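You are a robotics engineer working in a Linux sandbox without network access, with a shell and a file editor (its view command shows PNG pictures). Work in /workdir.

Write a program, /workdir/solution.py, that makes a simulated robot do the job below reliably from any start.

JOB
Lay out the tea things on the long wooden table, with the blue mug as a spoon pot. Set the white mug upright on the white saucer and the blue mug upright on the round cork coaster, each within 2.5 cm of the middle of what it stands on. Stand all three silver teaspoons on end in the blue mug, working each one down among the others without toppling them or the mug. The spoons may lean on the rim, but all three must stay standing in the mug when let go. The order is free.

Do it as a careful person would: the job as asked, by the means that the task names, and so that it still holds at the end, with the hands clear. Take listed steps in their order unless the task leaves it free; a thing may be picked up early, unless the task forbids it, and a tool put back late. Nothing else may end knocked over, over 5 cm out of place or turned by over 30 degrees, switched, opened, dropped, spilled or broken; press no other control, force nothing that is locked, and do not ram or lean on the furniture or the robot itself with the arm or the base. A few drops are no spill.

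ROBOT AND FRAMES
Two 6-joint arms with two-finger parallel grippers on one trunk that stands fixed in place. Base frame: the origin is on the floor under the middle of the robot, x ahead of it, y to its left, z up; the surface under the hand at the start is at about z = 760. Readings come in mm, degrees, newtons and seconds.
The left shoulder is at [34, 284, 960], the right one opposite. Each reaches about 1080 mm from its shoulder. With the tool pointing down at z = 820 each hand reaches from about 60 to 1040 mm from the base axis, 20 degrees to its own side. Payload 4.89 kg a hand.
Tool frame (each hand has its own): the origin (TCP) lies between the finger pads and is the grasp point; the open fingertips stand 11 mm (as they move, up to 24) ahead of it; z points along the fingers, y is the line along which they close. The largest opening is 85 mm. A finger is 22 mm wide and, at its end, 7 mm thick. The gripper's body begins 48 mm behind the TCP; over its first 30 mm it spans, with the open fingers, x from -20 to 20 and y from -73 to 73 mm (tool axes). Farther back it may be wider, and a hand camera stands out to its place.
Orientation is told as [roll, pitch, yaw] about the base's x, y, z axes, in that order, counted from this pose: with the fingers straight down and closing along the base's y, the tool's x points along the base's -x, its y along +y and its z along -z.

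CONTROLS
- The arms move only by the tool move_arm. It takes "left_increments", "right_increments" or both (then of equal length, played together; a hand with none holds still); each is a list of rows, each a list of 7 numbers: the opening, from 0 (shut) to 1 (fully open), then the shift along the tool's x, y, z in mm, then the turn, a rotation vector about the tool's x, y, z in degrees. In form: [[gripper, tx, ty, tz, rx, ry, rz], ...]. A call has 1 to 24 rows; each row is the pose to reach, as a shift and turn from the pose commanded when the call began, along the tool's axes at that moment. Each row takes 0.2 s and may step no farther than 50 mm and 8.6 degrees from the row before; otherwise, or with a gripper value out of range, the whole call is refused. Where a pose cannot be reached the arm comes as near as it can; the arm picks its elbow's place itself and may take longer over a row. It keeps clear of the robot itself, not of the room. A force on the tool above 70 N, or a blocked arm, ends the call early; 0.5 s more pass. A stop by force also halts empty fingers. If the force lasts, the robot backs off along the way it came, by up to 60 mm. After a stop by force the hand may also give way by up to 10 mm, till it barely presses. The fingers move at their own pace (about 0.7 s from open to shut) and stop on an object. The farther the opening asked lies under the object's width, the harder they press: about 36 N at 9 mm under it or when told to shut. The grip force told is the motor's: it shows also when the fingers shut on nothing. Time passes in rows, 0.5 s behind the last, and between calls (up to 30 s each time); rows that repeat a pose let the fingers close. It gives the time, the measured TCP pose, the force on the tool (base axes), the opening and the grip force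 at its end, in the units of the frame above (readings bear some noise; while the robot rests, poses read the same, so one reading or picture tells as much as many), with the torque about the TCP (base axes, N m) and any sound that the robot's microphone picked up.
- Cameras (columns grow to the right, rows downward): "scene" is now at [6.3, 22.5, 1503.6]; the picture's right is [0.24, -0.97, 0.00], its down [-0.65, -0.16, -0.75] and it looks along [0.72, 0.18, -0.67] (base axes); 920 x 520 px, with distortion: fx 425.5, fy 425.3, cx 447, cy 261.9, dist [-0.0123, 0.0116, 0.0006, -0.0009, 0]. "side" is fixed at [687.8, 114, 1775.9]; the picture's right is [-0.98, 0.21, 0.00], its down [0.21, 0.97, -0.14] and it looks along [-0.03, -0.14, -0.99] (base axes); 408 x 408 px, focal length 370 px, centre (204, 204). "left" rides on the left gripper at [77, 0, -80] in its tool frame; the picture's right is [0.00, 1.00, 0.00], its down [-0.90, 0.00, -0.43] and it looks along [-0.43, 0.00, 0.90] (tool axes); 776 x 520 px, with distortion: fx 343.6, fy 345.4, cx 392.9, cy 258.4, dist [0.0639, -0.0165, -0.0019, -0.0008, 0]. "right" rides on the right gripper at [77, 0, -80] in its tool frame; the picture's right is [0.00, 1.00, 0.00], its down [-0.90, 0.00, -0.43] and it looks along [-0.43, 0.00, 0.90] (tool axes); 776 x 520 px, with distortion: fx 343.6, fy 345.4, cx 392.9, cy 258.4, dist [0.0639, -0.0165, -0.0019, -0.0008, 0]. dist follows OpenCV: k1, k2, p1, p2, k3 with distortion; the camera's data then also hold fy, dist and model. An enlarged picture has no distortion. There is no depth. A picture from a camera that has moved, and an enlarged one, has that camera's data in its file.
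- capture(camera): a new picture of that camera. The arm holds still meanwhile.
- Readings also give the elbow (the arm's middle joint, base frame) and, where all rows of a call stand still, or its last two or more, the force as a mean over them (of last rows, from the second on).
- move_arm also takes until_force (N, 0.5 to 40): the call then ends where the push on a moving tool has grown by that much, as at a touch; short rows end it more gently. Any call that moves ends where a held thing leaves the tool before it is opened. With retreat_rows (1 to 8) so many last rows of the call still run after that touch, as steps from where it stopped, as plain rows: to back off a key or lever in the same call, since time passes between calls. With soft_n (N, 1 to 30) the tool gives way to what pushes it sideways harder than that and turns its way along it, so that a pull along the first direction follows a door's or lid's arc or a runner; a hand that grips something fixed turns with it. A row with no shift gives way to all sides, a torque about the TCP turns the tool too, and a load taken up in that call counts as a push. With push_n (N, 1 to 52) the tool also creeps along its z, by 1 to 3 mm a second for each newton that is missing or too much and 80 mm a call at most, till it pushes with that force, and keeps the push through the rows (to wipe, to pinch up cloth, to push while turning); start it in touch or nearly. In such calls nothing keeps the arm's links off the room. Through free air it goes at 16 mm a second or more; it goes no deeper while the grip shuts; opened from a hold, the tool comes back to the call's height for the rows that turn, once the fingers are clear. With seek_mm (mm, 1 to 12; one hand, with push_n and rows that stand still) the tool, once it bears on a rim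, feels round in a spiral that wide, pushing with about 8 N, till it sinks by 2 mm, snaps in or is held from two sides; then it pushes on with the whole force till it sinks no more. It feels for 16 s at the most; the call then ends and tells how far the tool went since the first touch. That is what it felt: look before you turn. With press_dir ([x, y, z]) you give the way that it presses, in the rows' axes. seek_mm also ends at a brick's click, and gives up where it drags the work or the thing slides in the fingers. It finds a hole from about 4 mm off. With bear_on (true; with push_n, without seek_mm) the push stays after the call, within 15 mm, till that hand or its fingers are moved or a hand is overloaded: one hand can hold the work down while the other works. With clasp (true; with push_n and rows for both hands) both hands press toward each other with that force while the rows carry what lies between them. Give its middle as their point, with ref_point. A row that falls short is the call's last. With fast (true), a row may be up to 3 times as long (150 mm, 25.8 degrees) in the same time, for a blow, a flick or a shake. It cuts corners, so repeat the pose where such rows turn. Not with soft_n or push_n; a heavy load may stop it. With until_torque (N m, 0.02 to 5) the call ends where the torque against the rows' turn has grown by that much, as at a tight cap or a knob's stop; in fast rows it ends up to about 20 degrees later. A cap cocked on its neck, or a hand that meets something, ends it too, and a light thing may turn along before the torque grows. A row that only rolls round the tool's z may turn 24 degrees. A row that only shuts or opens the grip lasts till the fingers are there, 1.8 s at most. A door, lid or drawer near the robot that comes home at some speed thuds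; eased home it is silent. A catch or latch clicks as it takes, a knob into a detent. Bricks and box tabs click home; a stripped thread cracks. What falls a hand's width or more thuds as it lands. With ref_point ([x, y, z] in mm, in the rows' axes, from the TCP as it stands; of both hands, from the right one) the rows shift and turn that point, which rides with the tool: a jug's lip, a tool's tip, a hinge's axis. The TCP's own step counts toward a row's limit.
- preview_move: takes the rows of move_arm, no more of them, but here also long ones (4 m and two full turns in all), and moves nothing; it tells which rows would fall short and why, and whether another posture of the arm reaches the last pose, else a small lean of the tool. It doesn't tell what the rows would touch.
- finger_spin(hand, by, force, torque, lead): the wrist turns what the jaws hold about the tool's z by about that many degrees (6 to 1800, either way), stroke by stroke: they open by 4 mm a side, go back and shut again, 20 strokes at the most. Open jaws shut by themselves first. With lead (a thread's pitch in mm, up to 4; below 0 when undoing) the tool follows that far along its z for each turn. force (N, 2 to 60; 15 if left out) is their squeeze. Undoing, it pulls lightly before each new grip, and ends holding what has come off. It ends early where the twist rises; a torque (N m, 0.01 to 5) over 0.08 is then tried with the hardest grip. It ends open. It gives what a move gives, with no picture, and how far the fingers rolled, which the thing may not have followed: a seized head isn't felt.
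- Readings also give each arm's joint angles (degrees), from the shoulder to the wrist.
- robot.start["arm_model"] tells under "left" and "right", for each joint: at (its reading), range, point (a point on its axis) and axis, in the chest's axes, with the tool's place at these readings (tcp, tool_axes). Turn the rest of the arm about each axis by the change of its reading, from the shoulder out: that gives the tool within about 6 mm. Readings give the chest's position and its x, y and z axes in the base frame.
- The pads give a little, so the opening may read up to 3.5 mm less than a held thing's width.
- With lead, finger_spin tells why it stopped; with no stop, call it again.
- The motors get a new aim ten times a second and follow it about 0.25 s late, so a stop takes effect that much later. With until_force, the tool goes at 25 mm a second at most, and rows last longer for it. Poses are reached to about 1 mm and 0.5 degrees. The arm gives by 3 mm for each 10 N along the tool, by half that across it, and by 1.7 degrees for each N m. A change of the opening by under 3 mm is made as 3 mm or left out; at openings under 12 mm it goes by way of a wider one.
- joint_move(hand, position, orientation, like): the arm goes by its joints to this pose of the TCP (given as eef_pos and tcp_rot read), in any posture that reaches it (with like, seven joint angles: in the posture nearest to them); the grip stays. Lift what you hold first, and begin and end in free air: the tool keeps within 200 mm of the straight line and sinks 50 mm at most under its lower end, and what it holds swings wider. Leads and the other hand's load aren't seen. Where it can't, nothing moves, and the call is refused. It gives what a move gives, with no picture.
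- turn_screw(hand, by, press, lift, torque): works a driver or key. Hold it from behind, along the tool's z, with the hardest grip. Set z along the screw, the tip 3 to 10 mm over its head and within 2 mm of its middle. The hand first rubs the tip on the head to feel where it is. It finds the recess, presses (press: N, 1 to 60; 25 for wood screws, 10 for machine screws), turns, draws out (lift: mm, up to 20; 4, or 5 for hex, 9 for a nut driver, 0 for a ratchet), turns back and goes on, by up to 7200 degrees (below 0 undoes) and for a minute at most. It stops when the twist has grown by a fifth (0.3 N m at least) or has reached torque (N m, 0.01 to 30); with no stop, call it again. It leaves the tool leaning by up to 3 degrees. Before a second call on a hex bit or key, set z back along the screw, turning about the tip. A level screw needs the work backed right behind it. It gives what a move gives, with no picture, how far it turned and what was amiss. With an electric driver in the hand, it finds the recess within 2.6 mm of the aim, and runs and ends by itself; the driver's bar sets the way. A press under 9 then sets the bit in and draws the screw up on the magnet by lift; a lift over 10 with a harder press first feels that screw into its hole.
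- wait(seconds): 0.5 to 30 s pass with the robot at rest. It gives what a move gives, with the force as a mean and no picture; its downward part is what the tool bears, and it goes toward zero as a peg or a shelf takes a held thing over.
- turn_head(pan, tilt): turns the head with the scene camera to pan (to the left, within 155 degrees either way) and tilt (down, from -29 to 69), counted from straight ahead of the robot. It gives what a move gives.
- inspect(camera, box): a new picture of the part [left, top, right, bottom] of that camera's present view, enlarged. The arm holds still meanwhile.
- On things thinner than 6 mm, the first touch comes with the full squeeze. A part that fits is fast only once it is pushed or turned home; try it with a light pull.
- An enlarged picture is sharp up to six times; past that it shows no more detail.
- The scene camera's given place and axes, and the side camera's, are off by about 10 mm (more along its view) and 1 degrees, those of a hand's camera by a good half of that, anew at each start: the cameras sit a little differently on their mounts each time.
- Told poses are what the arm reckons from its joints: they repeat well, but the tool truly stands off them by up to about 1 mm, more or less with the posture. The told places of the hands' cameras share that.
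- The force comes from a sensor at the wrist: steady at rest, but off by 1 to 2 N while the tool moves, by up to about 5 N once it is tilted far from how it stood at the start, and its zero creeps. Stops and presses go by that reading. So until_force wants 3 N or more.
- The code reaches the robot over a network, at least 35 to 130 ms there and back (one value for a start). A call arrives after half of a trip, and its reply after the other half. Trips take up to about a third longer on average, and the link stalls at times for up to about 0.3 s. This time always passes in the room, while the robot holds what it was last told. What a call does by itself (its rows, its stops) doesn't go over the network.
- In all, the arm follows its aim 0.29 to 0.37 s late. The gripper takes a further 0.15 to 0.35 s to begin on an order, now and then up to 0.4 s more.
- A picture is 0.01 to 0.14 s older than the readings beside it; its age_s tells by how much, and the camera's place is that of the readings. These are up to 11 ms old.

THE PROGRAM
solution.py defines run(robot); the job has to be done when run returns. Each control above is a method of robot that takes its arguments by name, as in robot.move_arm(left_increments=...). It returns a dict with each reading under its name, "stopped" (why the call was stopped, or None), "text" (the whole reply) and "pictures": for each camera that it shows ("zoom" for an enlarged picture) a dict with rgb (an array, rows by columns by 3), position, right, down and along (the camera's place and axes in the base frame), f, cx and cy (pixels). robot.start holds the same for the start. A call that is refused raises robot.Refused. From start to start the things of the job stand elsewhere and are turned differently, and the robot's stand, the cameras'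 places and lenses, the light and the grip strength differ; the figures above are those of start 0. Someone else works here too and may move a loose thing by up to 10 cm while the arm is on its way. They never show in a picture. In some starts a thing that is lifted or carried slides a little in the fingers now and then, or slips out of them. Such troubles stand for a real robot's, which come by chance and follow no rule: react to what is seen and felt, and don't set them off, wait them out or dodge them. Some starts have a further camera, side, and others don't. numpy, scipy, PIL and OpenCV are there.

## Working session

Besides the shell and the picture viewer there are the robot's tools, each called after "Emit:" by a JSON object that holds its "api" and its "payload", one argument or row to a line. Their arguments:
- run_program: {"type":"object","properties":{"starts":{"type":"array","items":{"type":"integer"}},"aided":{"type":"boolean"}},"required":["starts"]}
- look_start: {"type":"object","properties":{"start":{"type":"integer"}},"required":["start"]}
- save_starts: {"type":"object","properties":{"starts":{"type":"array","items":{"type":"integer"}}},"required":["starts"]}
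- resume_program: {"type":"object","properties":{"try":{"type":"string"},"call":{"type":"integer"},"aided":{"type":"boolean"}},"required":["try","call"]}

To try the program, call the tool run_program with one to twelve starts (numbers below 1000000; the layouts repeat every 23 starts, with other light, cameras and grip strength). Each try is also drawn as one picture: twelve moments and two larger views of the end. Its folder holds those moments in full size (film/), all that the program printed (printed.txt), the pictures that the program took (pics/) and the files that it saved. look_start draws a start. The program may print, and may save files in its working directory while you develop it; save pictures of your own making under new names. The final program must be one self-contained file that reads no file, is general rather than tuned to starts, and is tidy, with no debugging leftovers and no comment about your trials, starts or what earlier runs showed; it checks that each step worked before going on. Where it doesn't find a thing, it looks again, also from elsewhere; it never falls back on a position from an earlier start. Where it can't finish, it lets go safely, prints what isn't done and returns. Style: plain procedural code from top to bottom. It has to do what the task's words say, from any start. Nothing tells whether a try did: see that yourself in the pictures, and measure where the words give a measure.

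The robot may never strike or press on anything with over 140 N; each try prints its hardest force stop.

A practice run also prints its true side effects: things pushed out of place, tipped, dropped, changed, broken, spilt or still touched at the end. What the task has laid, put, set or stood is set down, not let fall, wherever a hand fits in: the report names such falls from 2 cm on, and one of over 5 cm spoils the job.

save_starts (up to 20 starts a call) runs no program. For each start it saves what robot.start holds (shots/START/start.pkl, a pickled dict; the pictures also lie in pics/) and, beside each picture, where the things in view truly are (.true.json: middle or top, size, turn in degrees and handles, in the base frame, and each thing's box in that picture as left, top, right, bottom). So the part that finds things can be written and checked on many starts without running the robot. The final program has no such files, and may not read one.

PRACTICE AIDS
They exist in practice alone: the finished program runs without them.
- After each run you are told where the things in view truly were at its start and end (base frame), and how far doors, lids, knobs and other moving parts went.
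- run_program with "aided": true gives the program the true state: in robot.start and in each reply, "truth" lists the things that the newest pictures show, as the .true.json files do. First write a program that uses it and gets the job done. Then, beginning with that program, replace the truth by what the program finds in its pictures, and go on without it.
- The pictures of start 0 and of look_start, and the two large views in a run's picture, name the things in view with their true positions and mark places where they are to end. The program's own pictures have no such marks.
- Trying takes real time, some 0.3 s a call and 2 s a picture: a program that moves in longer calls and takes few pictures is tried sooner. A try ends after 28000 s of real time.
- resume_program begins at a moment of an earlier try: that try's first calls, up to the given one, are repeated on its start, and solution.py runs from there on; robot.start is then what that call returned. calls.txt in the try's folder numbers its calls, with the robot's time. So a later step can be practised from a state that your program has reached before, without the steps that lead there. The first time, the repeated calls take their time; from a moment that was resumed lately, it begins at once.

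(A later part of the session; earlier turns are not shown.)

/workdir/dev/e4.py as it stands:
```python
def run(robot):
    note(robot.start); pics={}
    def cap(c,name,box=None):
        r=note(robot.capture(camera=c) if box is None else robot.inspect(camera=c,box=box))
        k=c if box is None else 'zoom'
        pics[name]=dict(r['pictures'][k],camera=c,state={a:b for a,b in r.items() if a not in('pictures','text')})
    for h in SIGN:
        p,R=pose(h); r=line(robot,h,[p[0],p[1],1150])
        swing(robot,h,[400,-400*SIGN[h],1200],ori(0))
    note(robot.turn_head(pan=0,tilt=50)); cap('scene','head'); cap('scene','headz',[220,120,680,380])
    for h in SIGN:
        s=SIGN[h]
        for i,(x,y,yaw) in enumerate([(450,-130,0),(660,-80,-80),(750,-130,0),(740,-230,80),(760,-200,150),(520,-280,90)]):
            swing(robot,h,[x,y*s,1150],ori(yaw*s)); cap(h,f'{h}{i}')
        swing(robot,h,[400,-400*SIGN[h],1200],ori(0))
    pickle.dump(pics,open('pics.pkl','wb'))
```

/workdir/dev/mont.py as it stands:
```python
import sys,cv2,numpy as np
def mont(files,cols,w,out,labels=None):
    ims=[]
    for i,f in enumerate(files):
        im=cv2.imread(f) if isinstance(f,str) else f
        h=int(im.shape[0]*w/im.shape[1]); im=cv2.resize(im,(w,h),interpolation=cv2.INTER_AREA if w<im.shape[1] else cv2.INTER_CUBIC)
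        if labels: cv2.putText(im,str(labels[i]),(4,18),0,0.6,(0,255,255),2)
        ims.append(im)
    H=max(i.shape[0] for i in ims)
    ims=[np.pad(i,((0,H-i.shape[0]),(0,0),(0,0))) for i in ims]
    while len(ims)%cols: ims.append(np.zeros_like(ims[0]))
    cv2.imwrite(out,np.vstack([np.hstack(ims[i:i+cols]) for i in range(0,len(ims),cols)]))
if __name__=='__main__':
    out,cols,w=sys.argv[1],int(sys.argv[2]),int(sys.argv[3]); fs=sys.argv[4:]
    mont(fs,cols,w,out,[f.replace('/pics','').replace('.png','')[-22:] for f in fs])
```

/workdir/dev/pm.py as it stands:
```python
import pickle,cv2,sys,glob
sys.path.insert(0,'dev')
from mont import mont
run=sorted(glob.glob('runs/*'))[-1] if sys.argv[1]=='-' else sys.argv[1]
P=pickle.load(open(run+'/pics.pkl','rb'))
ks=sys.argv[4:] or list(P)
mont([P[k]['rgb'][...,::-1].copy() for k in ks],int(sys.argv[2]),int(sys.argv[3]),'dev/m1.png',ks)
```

Emit:
{"api": "run_program", "payload": {
  "starts": [1,2,5,8,14,18,26,34],
  "aided": true
}}

```text
start 1: the program ran to its end; ended at 49 s after 33 calls; force stops 0; side effects: none; picture: runs/006_start1/film.png
truly, at the start (base frame, mm): mug middle [505.0, -104.0, 807.0], turned -120.0 degrees; saucer top [700.0, -265.0, 766.0], turned -90.0 degrees; mug middle [891.0, -264.0, 807.0], turned 110.0 degrees; coaster top [883.0, -52.0, 766.0], turned 20.0 degrees; teaspoon middle [881.0, 101.0, 767.0], turned -6.0 degrees; mug top [897.0, -281.0, 767.0], turned 110.0 degrees; teaspoon middle [662.0, -1.0, 767.0], turned -81.0 degrees; teaspoon middle [741.0, 239.0, 767.0], turned -92.0 degrees; lid middle [540.0, -390.0, 970.0], turned -80.0 degrees; water bottle middle [540.0, -390.0, 866.0], turned -80.0 degrees; tumbler middle [540.0, -260.0,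 806.0], turned -90.0 degrees; kettle lid middle [810.0, -446.0, 975.0], turned to -0.0 degrees (shut 0.0, open 82.0); grey remote plus key middle [590.0, 183.0, 783.0], slid to -0.0 (shut 0.0, open 1.0); grey remote minus key middle [570.0, 182.0, 783.0], slid to -0.0 (shut 0.0, open 1.0); grey remote mode key middle [590.0, 201.0, 783.0], slid to -0.0 (shut 0.0, open 1.0); grey remote light key middle [551.0, 181.0, 783.0], slid to -0.0 (shut 0.0, open 1.0)
truly, at the end (base frame, mm): mug middle [505.0, -104.0, 807.0], turned -120.0 degrees; saucer top [700.0, -265.0, 766.0], turned -90.0 degrees; mug middle [891.0, -264.0, 807.0], turned 110.0 degrees; coaster top [883.0, -52.0, 766.0], turned 20.0 degrees; teaspoon middle [881.0, 101.0, 767.0], turned -6.0 degrees; mug top [897.0, -281.0, 767.0], turned 110.0 degrees; teaspoon middle [662.0, -1.0, 767.0], turned -81.0 degrees; teaspoon middle [741.0, 239.0, 767.0], turned -92.0 degrees; lid middle [540.0, -390.0, 970.0], turned -80.0 degrees; water bottle middle [540.0, -390.0, 866.0], turned -80.0 degrees; kettle base plug middle [580.0, -668.0, 930.0], turned 180.0 degrees; room thermometer middle [306.0, 300.0, 802.0], turned -90.0 degrees
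truly, parts that move: kettle lid turns from 0 (shut) to 82 (open) degrees: -0 at the start, -0 to -0 on the way, -0 at the end; grey remote plus key slides from 0 (shut) to 1 (open) mm: -0 at the start, -0 to -0 on the way, -0 at the end; grey remote minus key slides from 0 (shut) to 1 (open) mm: -0 at the start, -0 to -0 on the way, -0 at the end; grey remote mode key slides from 0 (shut) to 1 (open) mm: -0 at the start, -0 to -0 on the way, -0 at the end; grey remote light key slides from 0 (shut) to 1 (open) mm: -0 at the start, -0 to -0 on the way, -0 at the end; kettle switch turns from 0 (shut) to 14 (open) degrees: 0 at the start, 0 to 0 on the way, 0 at the end; grey remote turbo key slides from 0 (shut) to 1 (open) mm: -0 at the start, -0 to -0 on the way, -0 at the end; grey remote timer key slides from 0 (shut) to 1 (open) mm: -0 at the start, -0 to -0 on the way, -0 at the end

start 2: the program ran to its end; ended at 50 s after 33 calls; force stops 0; side effects: none; picture: runs/006_start2/film.png
truly, at the start (base frame, mm): mug middle [534.0, -72.0, 807.0], turned -120.0 degrees; saucer top [700.0, -215.0, 766.0], turned -90.0 degrees; mug middle [889.0, -217.0, 807.0], turned 110.0 degrees; coaster top [920.0, -8.0, 766.0], turned 113.0 degrees; teaspoon middle [890.0, 222.0, 767.0], turned -90.0 degrees; mug top [895.0, -234.0, 767.0], turned 110.0 degrees; teaspoon middle [659.0, 98.0, 767.0], turned -170.0 degrees; teaspoon middle [804.0, 241.0, 767.0], turned -111.0 degrees; lid middle [540.0, -340.0, 970.0], turned -80.0 degrees; grey remote plus key middle [590.0, 233.0, 783.0], slid to -0.0 (shut 0.0, open 1.0); grey remote mode key middle [590.0, 251.0, 783.0], slid to -0.0 (shut 0.0, open 1.0); grey remote power key middle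 [589.0, 268.0, 783.0], slid to -0.0 (shut 0.0, open 1.0); grey remote minus key middle [570.0, 232.0, 783.0], slid to -0.0 (shut 0.0, open 1.0); water bottle middle [540.0, -340.0, 866.0], turned -80.0 degrees; grey remote swing key middle [570.0, 250.0, 783.0], slid to -0.0 (shut 0.0, open 1.0); grey remote fan key middle [569.0, 267.0, 783.0], slid to -0.0 (shut 0.0, open 1.0)
truly, at the end (base frame, mm): mug middle [534.0, -72.0, 807.0], turned -120.0 degrees; saucer top [700.0, -215.0, 766.0], turned -90.0 degrees; mug middle [889.0, -217.0, 807.0], turned 110.0 degrees; coaster top [920.0, -8.0, 766.0], turned 113.0 degrees; teaspoon middle [890.0, 222.0, 767.0], turned -90.0 degrees; mug top [895.0, -234.0, 767.0], turned 110.0 degrees; teaspoon middle [659.0, 98.0, 767.0], turned -170.0 degrees; teaspoon middle [804.0, 241.0, 767.0], turned -111.0 degrees; air conditioner switch rocker middle [350.0, -615.0, 1103.0], turned to 7.0 degrees (shut -7.0, open 7.0); lid middle [540.0, -340.0, 970.0], turned -80.0 degrees; water bottle middle [540.0, -340.0, 866.0], turned -80.0 degrees; kettle base plug middle [580.0, -618.0, 930.0], turned 180.0 degrees; room thermometer middle [306.0, 350.0, 802.0], turned -90.0 degrees
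truly, parts that move: grey remote plus key slides from 0 (shut) to 1 (open) mm: -0 at the start, -0 to -0 on the way, -0 at the end; grey remote mode key slides from 0 (shut) to 1 (open) mm: -0 at the start, -0 to -0 on the way, -0 at the end; grey remote power key slides from 0 (shut) to 1 (open) mm: -0 at the start, -0 to -0 on the way, -0 at the end; grey remote minus key slides from 0 (shut) to 1 (open) mm: -0 at the start, -0 to -0 on the way, -0 at the end; grey remote swing key slides from 0 (shut) to 1 (open) mm: -0 at the start, -0 to -0 on the way, -0 at the end; grey remote fan key slides from 0 (shut) to 1 (open) mm: -0 at the start, -0 to -0 on the way, -0 at the end; kettle lid turns from 0 (shut) to 82 (open) degrees: -0 at the start, -0 to -0 on the way, -0 at the end; kettle switch turns from 0 (shut) to 14 (open) degrees: 0 at the start, 0 to 0 on the way, 0 at the end

start 5: the program ran to its end; ended at 49 s after 33 calls; force stops 0; side effects: none; picture: runs/006_start5/film.png
truly, at the start (base frame, mm): mug middle [556.0, -45.0, 807.0], turned -120.0 degrees; saucer top [750.0, -215.0, 766.0], turned -90.0 degrees; mug middle [926.0, -184.0, 807.0], turned 110.0 degrees; coaster top [940.0, -4.0, 766.0], turned 164.0 degrees; teaspoon middle [940.0, 222.0, 767.0], turned -90.0 degrees; mug top [932.0, -201.0, 767.0], turned 110.0 degrees; teaspoon middle [630.0, 60.0, 767.0], turned -4.0 degrees; teaspoon middle [791.0, 266.0, 767.0], turned 160.0 degrees; lid middle [590.0, -340.0, 970.0], turned -80.0 degrees; water bottle middle [590.0, -340.0, 866.0], turned -80.0 degrees; kettle lid middle [860.0, -396.0, 975.0], turned to -0.0 degrees (shut 0.0, open 82.0); tumbler middle [590.0, -210.0, 806.0], turned -90.0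 degrees; saucer middle [750.0, -215.0, 770.0], turned -90.0 degrees; grey remote light key middle [601.0, 231.0, 783.0], slid to -0.0 (shut 0.0, open 1.0); kettle middle [860.0, -424.0, 874.0], turned -90.0 degrees; grey remote turbo key middle [601.0, 249.0, 783.0], slid to -0.0 (shut 0.0, open 1.0)
truly, at the end (base frame, mm): mug middle [556.0, -45.0, 807.0], turned -120.0 degrees; saucer top [750.0, -215.0, 766.0], turned -90.0 degrees; mug middle [926.0, -184.0, 807.0], turned 110.0 degrees; coaster top [940.0, -4.0, 766.0], turned 164.0 degrees; teaspoon middle [940.0, 222.0, 767.0], turned -90.0 degrees; mug top [932.0, -201.0, 767.0], turned 110.0 degrees; teaspoon middle [630.0, 60.0, 767.0], turned -4.0 degrees; teaspoon middle [791.0, 266.0, 767.0], turned 160.0 degrees; air conditioner switch rocker middle [400.0, -615.0, 1103.0], turned to 7.0 degrees (shut -7.0, open 7.0); lid middle [590.0, -340.0, 970.0], turned -80.0 degrees; water bottle middle [590.0, -340.0, 866.0], turned -80.0 degrees; room thermometer middle [356.0, 350.0, 802.0], turned -90.0 degrees; kettle base plug middle [630.0, -618.0, 930.0], turned 180.0 degrees
truly, parts that move: kettle lid turns from 0 (shut) to 82 (open) degrees: -0 at the start, -0 to -0 on the way, -0 at the end; grey remote light key slides from 0 (shut) to 1 (open) mm: -0 at the start, -0 to -0 on the way, -0 at the end; grey remote turbo key slides from 0 (shut) to 1 (open) mm: -0 at the start, -0 to -0 on the way, -0 at the end; kettle switch turns from 0 (shut) to 14 (open) degrees: 0 at the start, 0 to 0 on the way, 0 at the end; air conditioner switch rocker turns from -7 (shut) to 7 (open) degrees: 7 at the start, 7 to 7 on the way, 7 at the end; grey remote minus key slides from 0 (shut) to 1 (open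) mm: -0 at the start, -0 to -0 on the way, -0 at the end; grey remote plus key slides from 0 (shut) to 1 (open) mm: -0 at the start, -0 to -0 on the way, -0 at the end; grey remote mode key slides from 0 (shut) to 1 (open) mm: -0 at the start, -0 to -0 on the way, -0 at the end

start 8: the program ran to its end; ended at 48 s after 33 calls; force stops 0; side effects: none; picture: runs/006_start8/film.png
truly, at the start (base frame, mm): mug middle [706.0, 117.0, 807.0], turned 60.0 degrees; saucer top [550.0, 265.0, 766.0], turned 90.0 degrees; mug middle [353.0, 255.0, 807.0], turned -70.0 degrees; coaster top [347.0, 31.0, 766.0], turned 68.0 degrees; teaspoon middle [358.0, -140.0, 767.0], turned -166.0 degrees; mug top [347.0, 272.0, 767.0], turned -70.0 degrees; teaspoon middle [599.0, -25.0, 767.0], turned 162.0 degrees; teaspoon middle [489.0, -257.0, 767.0], turned -28.0 degrees; lid middle [710.0, 390.0, 970.0], turned 100.0 degrees; kettle lid middle [439.0, 445.0, 975.0], turned to -0.0 degrees (shut 0.0, open 82.0); water bottle middle [710.0, 390.0, 866.0], turned 100.0 degrees; kettle base plug middle [670.0, 668.0, 930.0], turned 0.0 degrees; kettle middle [440.0, 473.0, 874.0], turned 90.0 degrees; kettle switch middle [537.0, 497.0, 798.0], turned to 0.0 degrees (shut 0.0, open 14.0); grey remote plus key middle [660.0, -183.0, 783.0], slid to -0.0 (shut 0.0, open 1.0); grey remote mode key middle [661.0, -201.0, 783.0], slid to -0.0 (shut 0.0, open 1.0)
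truly, at the end (base frame, mm): mug middle [706.0, 117.0, 807.0], turned 60.0 degrees; saucer top [550.0, 265.0, 766.0], turned 90.0 degrees; mug middle [353.0, 255.0, 807.0], turned -70.0 degrees; coaster top [347.0, 31.0, 766.0], turned 68.0 degrees; teaspoon middle [358.0, -140.0, 767.0], turned -166.0 degrees; mug top [347.0, 272.0, 767.0], turned -70.0 degrees; teaspoon middle [599.0, -25.0, 767.0], turned 162.0 degrees; teaspoon middle [489.0, -257.0, 767.0], turned -28.0 degrees; kettle lid middle [439.0, 445.0, 975.0], turned to -0.0 degrees (shut 0.0, open 82.0); kettle middle [440.0, 473.0, 874.0], turned 90.0 degrees; lid middle [710.0, 390.0, 970.0], turned 100.0 degrees; kettle base middle [440.0, 442.0, 771.0], turned 90.0 degrees
truly, parts that move: kettle lid turns from 0 (shut) to 82 (open) degrees: -0 at the start, -0 to -0 on the way, -0 at the end; kettle switch turns from 0 (shut) to 14 (open) degrees: 0 at the start, 0 to 0 on the way, 0 at the end; grey remote plus key slides from 0 (shut) to 1 (open) mm: -0 at the start, -0 to -0 on the way, -0 at the end; grey remote mode key slides from 0 (shut) to 1 (open) mm: -0 at the start, -0 to -0 on the way, -0 at the end; grey remote power key slides from 0 (shut) to 1 (open) mm: -0 at the start, -0 to -0 on the way, -0 at the end; grey remote minus key slides from 0 (shut) to 1 (open) mm: -0 at the start, -0 to -0 on the way, -0 at the end; grey remote swing key slides from 0 (shut) to 1 (open) mm: -0 at the start, -0 to -0 on the way, -0 at the end; grey remote fan key slides from 0 (shut) to 1 (open) mm: -0 at the start, -0 to -0 on the way, -0 at the end

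start 14: the program ran to its end; ended at 50 s after 33 calls; force stops 0; side effects: none; picture: runs/006_start14/film.png
truly, at the start (base frame, mm): mug middle [657.0, 2.0, 807.0], turned -120.0 degrees; saucer top [750.0, -165.0, 766.0], turned -90.0 degrees; mug middle [920.0, -110.0, 807.0], turned 110.0 degrees; coaster top [837.0, 230.0, 766.0], turned 40.0 degrees; teaspoon middle [980.0, 233.0, 767.0], turned 119.0 degrees; mug top [926.0, -127.0, 767.0], turned 110.0 degrees; teaspoon middle [630.0, 110.0, 767.0], turned -4.0 degrees; teaspoon middle [738.0, 222.0, 767.0], turned 91.0 degrees; lid middle [590.0, -290.0, 970.0], turned -80.0 degrees; grey remote power key middle [639.0, 318.0, 783.0], slid to -0.0 (shut 0.0, open 1.0); grey remote mode key middle [640.0, 301.0, 783.0], slid to -0.0 (shut 0.0, open 1.0); grey remote plus key middle [640.0, 283.0, 783.0], slid to -0.0 (shut 0.0, open 1.0); grey remote fan key middle [619.0, 317.0, 783.0], slid to -0.0 (shut 0.0, open 1.0); grey remote swing key middle [620.0, 300.0, 783.0], slid to -0.0 (shut 0.0, open 1.0); grey remote minus key middle [620.0, 282.0, 783.0], slid to -0.0 (shut 0.0, open 1.0); grey remote control middle [620.0, 300.0, 771.0], turned -87.0 degrees
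truly, at the end (base frame, mm): mug middle [657.0, 2.0, 807.0], turned -120.0 degrees; saucer top [750.0, -165.0, 766.0], turned -90.0 degrees; mug middle [920.0, -110.0, 807.0], turned 110.0 degrees; coaster top [837.0, 230.0, 766.0], turned 40.0 degrees; teaspoon middle [980.0, 233.0, 767.0], turned 119.0 degrees; mug top [926.0, -127.0, 767.0], turned 110.0 degrees; teaspoon middle [630.0, 110.0, 767.0], turned -4.0 degrees; teaspoon middle [738.0, 222.0, 767.0], turned 91.0 degrees; air conditioner switch rocker middle [400.0, -565.0, 1103.0], turned to 7.0 degrees (shut -7.0, open 7.0); lid middle [590.0, -290.0, 970.0], turned -80.0 degrees; kettle base plug middle [630.0, -568.0, 930.0], turned 180.0 degrees; room thermometer middle [356.0, 400.0, 802.0], turned -90.0 degrees; water bottle middle [590.0, -290.0, 866.0], turned -80.0 degrees
truly, parts that move: grey remote power key slides from 0 (shut) to 1 (open) mm: -0 at the start, -0 to -0 on the way, -0 at the end; grey remote mode key slides from 0 (shut) to 1 (open) mm: -0 at the start, -0 to -0 on the way, -0 at the end; grey remote plus key slides from 0 (shut) to 1 (open) mm: -0 at the start, -0 to -0 on the way, -0 at the end; grey remote fan key slides from 0 (shut) to 1 (open) mm: -0 at the start, -0 to -0 on the way, -0 at the end; grey remote swing key slides from 0 (shut) to 1 (open) mm: -0 at the start, -0 to -0 on the way, -0 at the end; grey remote minus key slides from 0 (shut) to 1 (open) mm: -0 at the start, -0 to -0 on the way, -0 at the end; kettle lid turns from 0 (shut) to 82 (open) degrees: -0 at the start, -0 to -0 on the way, -0 at the end; kettle switch turns from 0 (shut) to 14 (open) degrees: 0 at the start, 0 to 0 on the way, 0 at the end

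start 18: the program ran to its end; ended at 47 s after 33 calls; force stops 0; side effects: none; picture: runs/006_start18/film.png
truly, at the start (base frame, mm): mug middle [509.0, 0.0, 807.0], turned -120.0 degrees; saucer top [700.0, -165.0, 766.0], turned -90.0 degrees; mug middle [874.0, -168.0, 807.0], turned 110.0 degrees; coaster top [695.0, 191.0, 766.0], turned -178.0 degrees; teaspoon middle [880.0, 329.0, 767.0], turned -86.0 degrees; mug top [880.0, -185.0, 767.0], turned 110.0 degrees; teaspoon middle [637.0, 17.0, 767.0], turned -56.0 degrees; teaspoon middle [685.0, 337.0, 767.0], turned 89.0 degrees; lid middle [540.0, -290.0, 970.0], turned -80.0 degrees; water bottle middle [540.0, -290.0, 866.0], turned -80.0 degrees; grey remote power key middle [589.0, 318.0, 783.0], slid to -0.0 (shut 0.0, open 1.0); grey remote mode key middle [590.0, 301.0, 783.0], slid to -0.0 (shut 0.0, open 1.0); grey remote plus key middle [590.0, 283.0, 783.0], slid to -0.0 (shut 0.0, open 1.0); grey remote fan key middle [569.0, 317.0, 783.0], slid to -0.0 (shut 0.0, open 1.0); grey remote swing key middle [570.0, 300.0, 783.0], slid to -0.0 (shut 0.0, open 1.0); grey remote minus key middle [570.0, 282.0, 783.0], slid to -0.0 (shut 0.0, open 1.0)
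truly, at the end (base frame, mm): mug middle [509.0, 0.0, 807.0], turned -120.0 degrees; saucer top [700.0, -165.0, 766.0], turned -90.0 degrees; mug middle [874.0, -168.0, 807.0], turned 110.0 degrees; coaster top [695.0, 191.0, 766.0], turned -178.0 degrees; teaspoon middle [880.0, 329.0, 767.0], turned -86.0 degrees; mug top [880.0, -185.0, 767.0], turned 110.0 degrees; teaspoon middle [637.0, 17.0, 767.0], turned -56.0 degrees; teaspoon middle [685.0, 337.0, 767.0], turned 89.0 degrees; air conditioner switch rocker middle [350.0, -565.0, 1103.0], turned to 7.0 degrees (shut -7.0, open 7.0); lid middle [540.0, -290.0, 970.0], turned -80.0 degrees; kettle base plug middle [580.0, -568.0, 930.0], turned 180.0 degrees; water bottle middle [540.0, -290.0, 866.0], turned -80.0 degrees; room thermometer middle [306.0, 400.0, 802.0], turned -90.0 degrees
truly, parts that move: grey remote power key slides from 0 (shut) to 1 (open) mm: -0 at the start, -0 to -0 on the way, -0 at the end; grey remote mode key slides from 0 (shut) to 1 (open) mm: -0 at the start, -0 to -0 on the way, -0 at the end; grey remote plus key slides from 0 (shut) to 1 (open) mm: -0 at the start, -0 to -0 on the way, -0 at the end; grey remote fan key slides from 0 (shut) to 1 (open) mm: -0 at the start, -0 to -0 on the way, -0 at the end; grey remote swing key slides from 0 (shut) to 1 (open) mm: -0 at the start, -0 to -0 on the way, -0 at the end; grey remote minus key slides from 0 (shut) to 1 (open) mm: -0 at the start, -0 to -0 on the way, -0 at the end; kettle lid turns from 0 (shut) to 82 (open) degrees: -0 at the start, -0 to -0 on the way, -0 at the end; kettle switch turns from 0 (shut) to 14 (open) degrees: 0 at the start, 0 to 0 on the way, 0 at the end

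start 26: the program ran to its end; ended at 50 s after 33 calls; force stops 0; side effects: none; picture: runs/006_start26/film.png
truly, at the start (base frame, mm): mug middle [512.0, -23.0, 807.0], turned -120.0 degrees; saucer top [700.0, -165.0, 766.0], turned -90.0 degrees; mug middle [871.0, -137.0, 807.0], turned 110.0 degrees; coaster top [864.0, 48.0, 766.0], turned 9.0 degrees; teaspoon middle [890.0, 272.0, 767.0], turned -90.0 degrees; mug top [877.0, -154.0, 767.0], turned 110.0 degrees; teaspoon middle [656.0, 167.0, 767.0], turned 15.0 degrees; teaspoon middle [782.0, 294.0, 767.0], turned -177.0 degrees; lid middle [540.0, -290.0, 970.0], turned -80.0 degrees; grey remote plus key middle [590.0, 283.0, 783.0], slid to -0.0 (shut 0.0, open 1.0); grey remote minus key middle [570.0, 282.0, 783.0], slid to -0.0 (shut 0.0, open 1.0); grey remote light key middle [551.0, 281.0, 783.0], slid to -0.0 (shut 0.0, open 1.0); grey remote mode key middle [589.0, 301.0, 783.0], slid to -0.0 (shut 0.0, open 1.0); grey remote swing key middle [570.0, 300.0, 783.0], slid to -0.0 (shut 0.0, open 1.0); grey remote turbo key middle [551.0, 299.0, 783.0], slid to -0.0 (shut 0.0, open 1.0); grey remote power key middle [589.0, 319.0, 783.0], slid to -0.0 (shut 0.0, open 1.0)
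truly, at the end (base frame, mm): mug middle [512.0, -23.0, 807.0], turned -120.0 degrees; saucer top [700.0, -165.0, 766.0], turned -90.0 degrees; mug middle [871.0, -137.0, 807.0], turned 110.0 degrees; coaster top [864.0, 48.0, 766.0], turned 9.0 degrees; teaspoon middle [890.0, 272.0, 767.0], turned -90.0 degrees; mug top [877.0, -154.0, 767.0], turned 110.0 degrees; teaspoon middle [656.0, 167.0, 767.0], turned 15.0 degrees; teaspoon middle [782.0, 294.0, 767.0], turned -177.0 degrees; air conditioner switch rocker middle [350.0, -565.0, 1103.0], turned to 7.0 degrees (shut -7.0, open 7.0); lid middle [540.0, -290.0, 970.0], turned -80.0 degrees; kettle base plug middle [580.0, -568.0, 930.0], turned -180.0 degrees; water bottle middle [540.0, -290.0, 866.0], turned -80.0 degrees; room thermometer middle [306.0, 400.0, 802.0], turned -90.0 degrees
truly, parts that move: grey remote plus key slides from 0 (shut) to 1 (open) mm: -0 at the start, -0 to -0 on the way, -0 at the end; grey remote minus key slides from 0 (shut) to 1 (open) mm: -0 at the start, -0 to -0 on the way, -0 at the end; grey remote light key slides from 0 (shut) to 1 (open) mm: -0 at the start, -0 to -0 on the way, -0 at the end; grey remote mode key slides from 0 (shut) to 1 (open) mm: -0 at the start, -0 to -0 on the way, -0 at the end; grey remote swing key slides from 0 (shut) to 1 (open) mm: -0 at the start, -0 to -0 on the way, -0 at the end; grey remote turbo key slides from 0 (shut) to 1 (open) mm: -0 at the start, -0 to -0 on the way, -0 at the end; grey remote power key slides from 0 (shut) to 1 (open) mm: -0 at the start, -0 to -0 on the way, -0 at the end; kettle lid turns from 0 (shut) to 82 (open) degrees: -0 at the start, -0 to -0 on the way, -0 at the end

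start 34: the program ran to its end; ended at 48 s after 33 calls; force stops 0; side effects: none; picture: runs/006_start34/film.png
truly, at the start (base frame, mm): mug middle [493.0, 63.0, 807.0], turned -120.0 degrees; saucer top [700.0, -265.0, 766.0], turned -90.0 degrees; mug middle [870.0, -210.0, 807.0], turned 110.0 degrees; coaster top [897.0, -24.0, 766.0], turned 109.0 degrees; teaspoon middle [890.0, 172.0, 767.0], turned -90.0 degrees; mug top [876.0, -227.0, 767.0], turned 110.0 degrees; teaspoon middle [657.0, 24.0, 767.0], turned -155.0 degrees; teaspoon middle [729.0, 204.0, 767.0], turned -86.0 degrees; lid middle [540.0, -390.0, 970.0], turned -80.0 degrees; tumbler middle [540.0, -260.0, 806.0], turned -90.0 degrees; water bottle middle [540.0, -390.0, 866.0], turned -80.0 degrees; saucer middle [700.0, -265.0, 770.0], turned -90.0 degrees; grey remote power key middle [589.0, 218.0, 783.0], slid to -0.0 (shut 0.0, open 1.0); grey remote fan key middle [569.0, 217.0, 783.0], slid to -0.0 (shut 0.0, open 1.0); grey remote mode key middle [590.0, 201.0, 783.0], slid to -0.0 (shut 0.0, open 1.0); grey remote timer key middle [550.0, 216.0, 783.0], slid to -0.0 (shut 0.0, open 1.0)
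truly, at the end (base frame, mm): mug middle [493.0, 63.0, 807.0], turned -120.0 degrees; saucer top [700.0, -265.0, 766.0], turned -90.0 degrees; mug middle [870.0, -210.0, 807.0], turned 110.0 degrees; coaster top [897.0, -24.0, 766.0], turned 109.0 degrees; teaspoon middle [890.0, 172.0, 767.0], turned -90.0 degrees; mug top [876.0, -227.0, 767.0], turned 110.0 degrees; teaspoon middle [657.0, 24.0, 767.0], turned -155.0 degrees; teaspoon middle [729.0, 204.0, 767.0], turned -86.0 degrees; lid middle [540.0, -390.0, 970.0], turned -80.0 degrees; air conditioner switch rocker middle [350.0, -665.0, 1103.0], turned to 7.0 degrees (shut -7.0, open 7.0); water bottle middle [540.0, -390.0, 866.0], turned -80.0 degrees; kettle base plug middle [580.0, -668.0, 930.0], turned 180.0 degrees; room thermometer middle [306.0, 300.0, 802.0], turned -90.0 degrees
truly, parts that move: grey remote power key slides from 0 (shut) to 1 (open) mm: -0 at the start, -0 to -0 on the way, -0 at the end; grey remote fan key slides from 0 (shut) to 1 (open) mm: -0 at the start, -0 to -0 on the way, -0 at the end; grey remote mode key slides from 0 (shut) to 1 (open) mm: -0 at the start, -0 to -0 on the way, -0 at the end; grey remote timer key slides from 0 (shut) to 1 (open) mm: -0 at the start, -0 to -0 on the way, -0 at the end; kettle lid turns from 0 (shut) to 82 (open) degrees: -0 at the start, -0 to -0 on the way, -0 at the end; air conditioner switch rocker turns from -7 (shut) to 7 (open) degrees: 7 at the start, 7 to 7 on the way, 7 at the end; grey remote light key slides from 0 (shut) to 1 (open) mm: -0 at the start, -0 to -0 on the way, -0 at the end; grey remote turbo key slides from 0 (shut) to 1 (open) mm: -0 at the start, -0 to -0 on the way, -0 at the end
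```

```bash
cd /workdir
python3 dev/pm.py runs/006_start14 4 490
```

```text
(no output)
```

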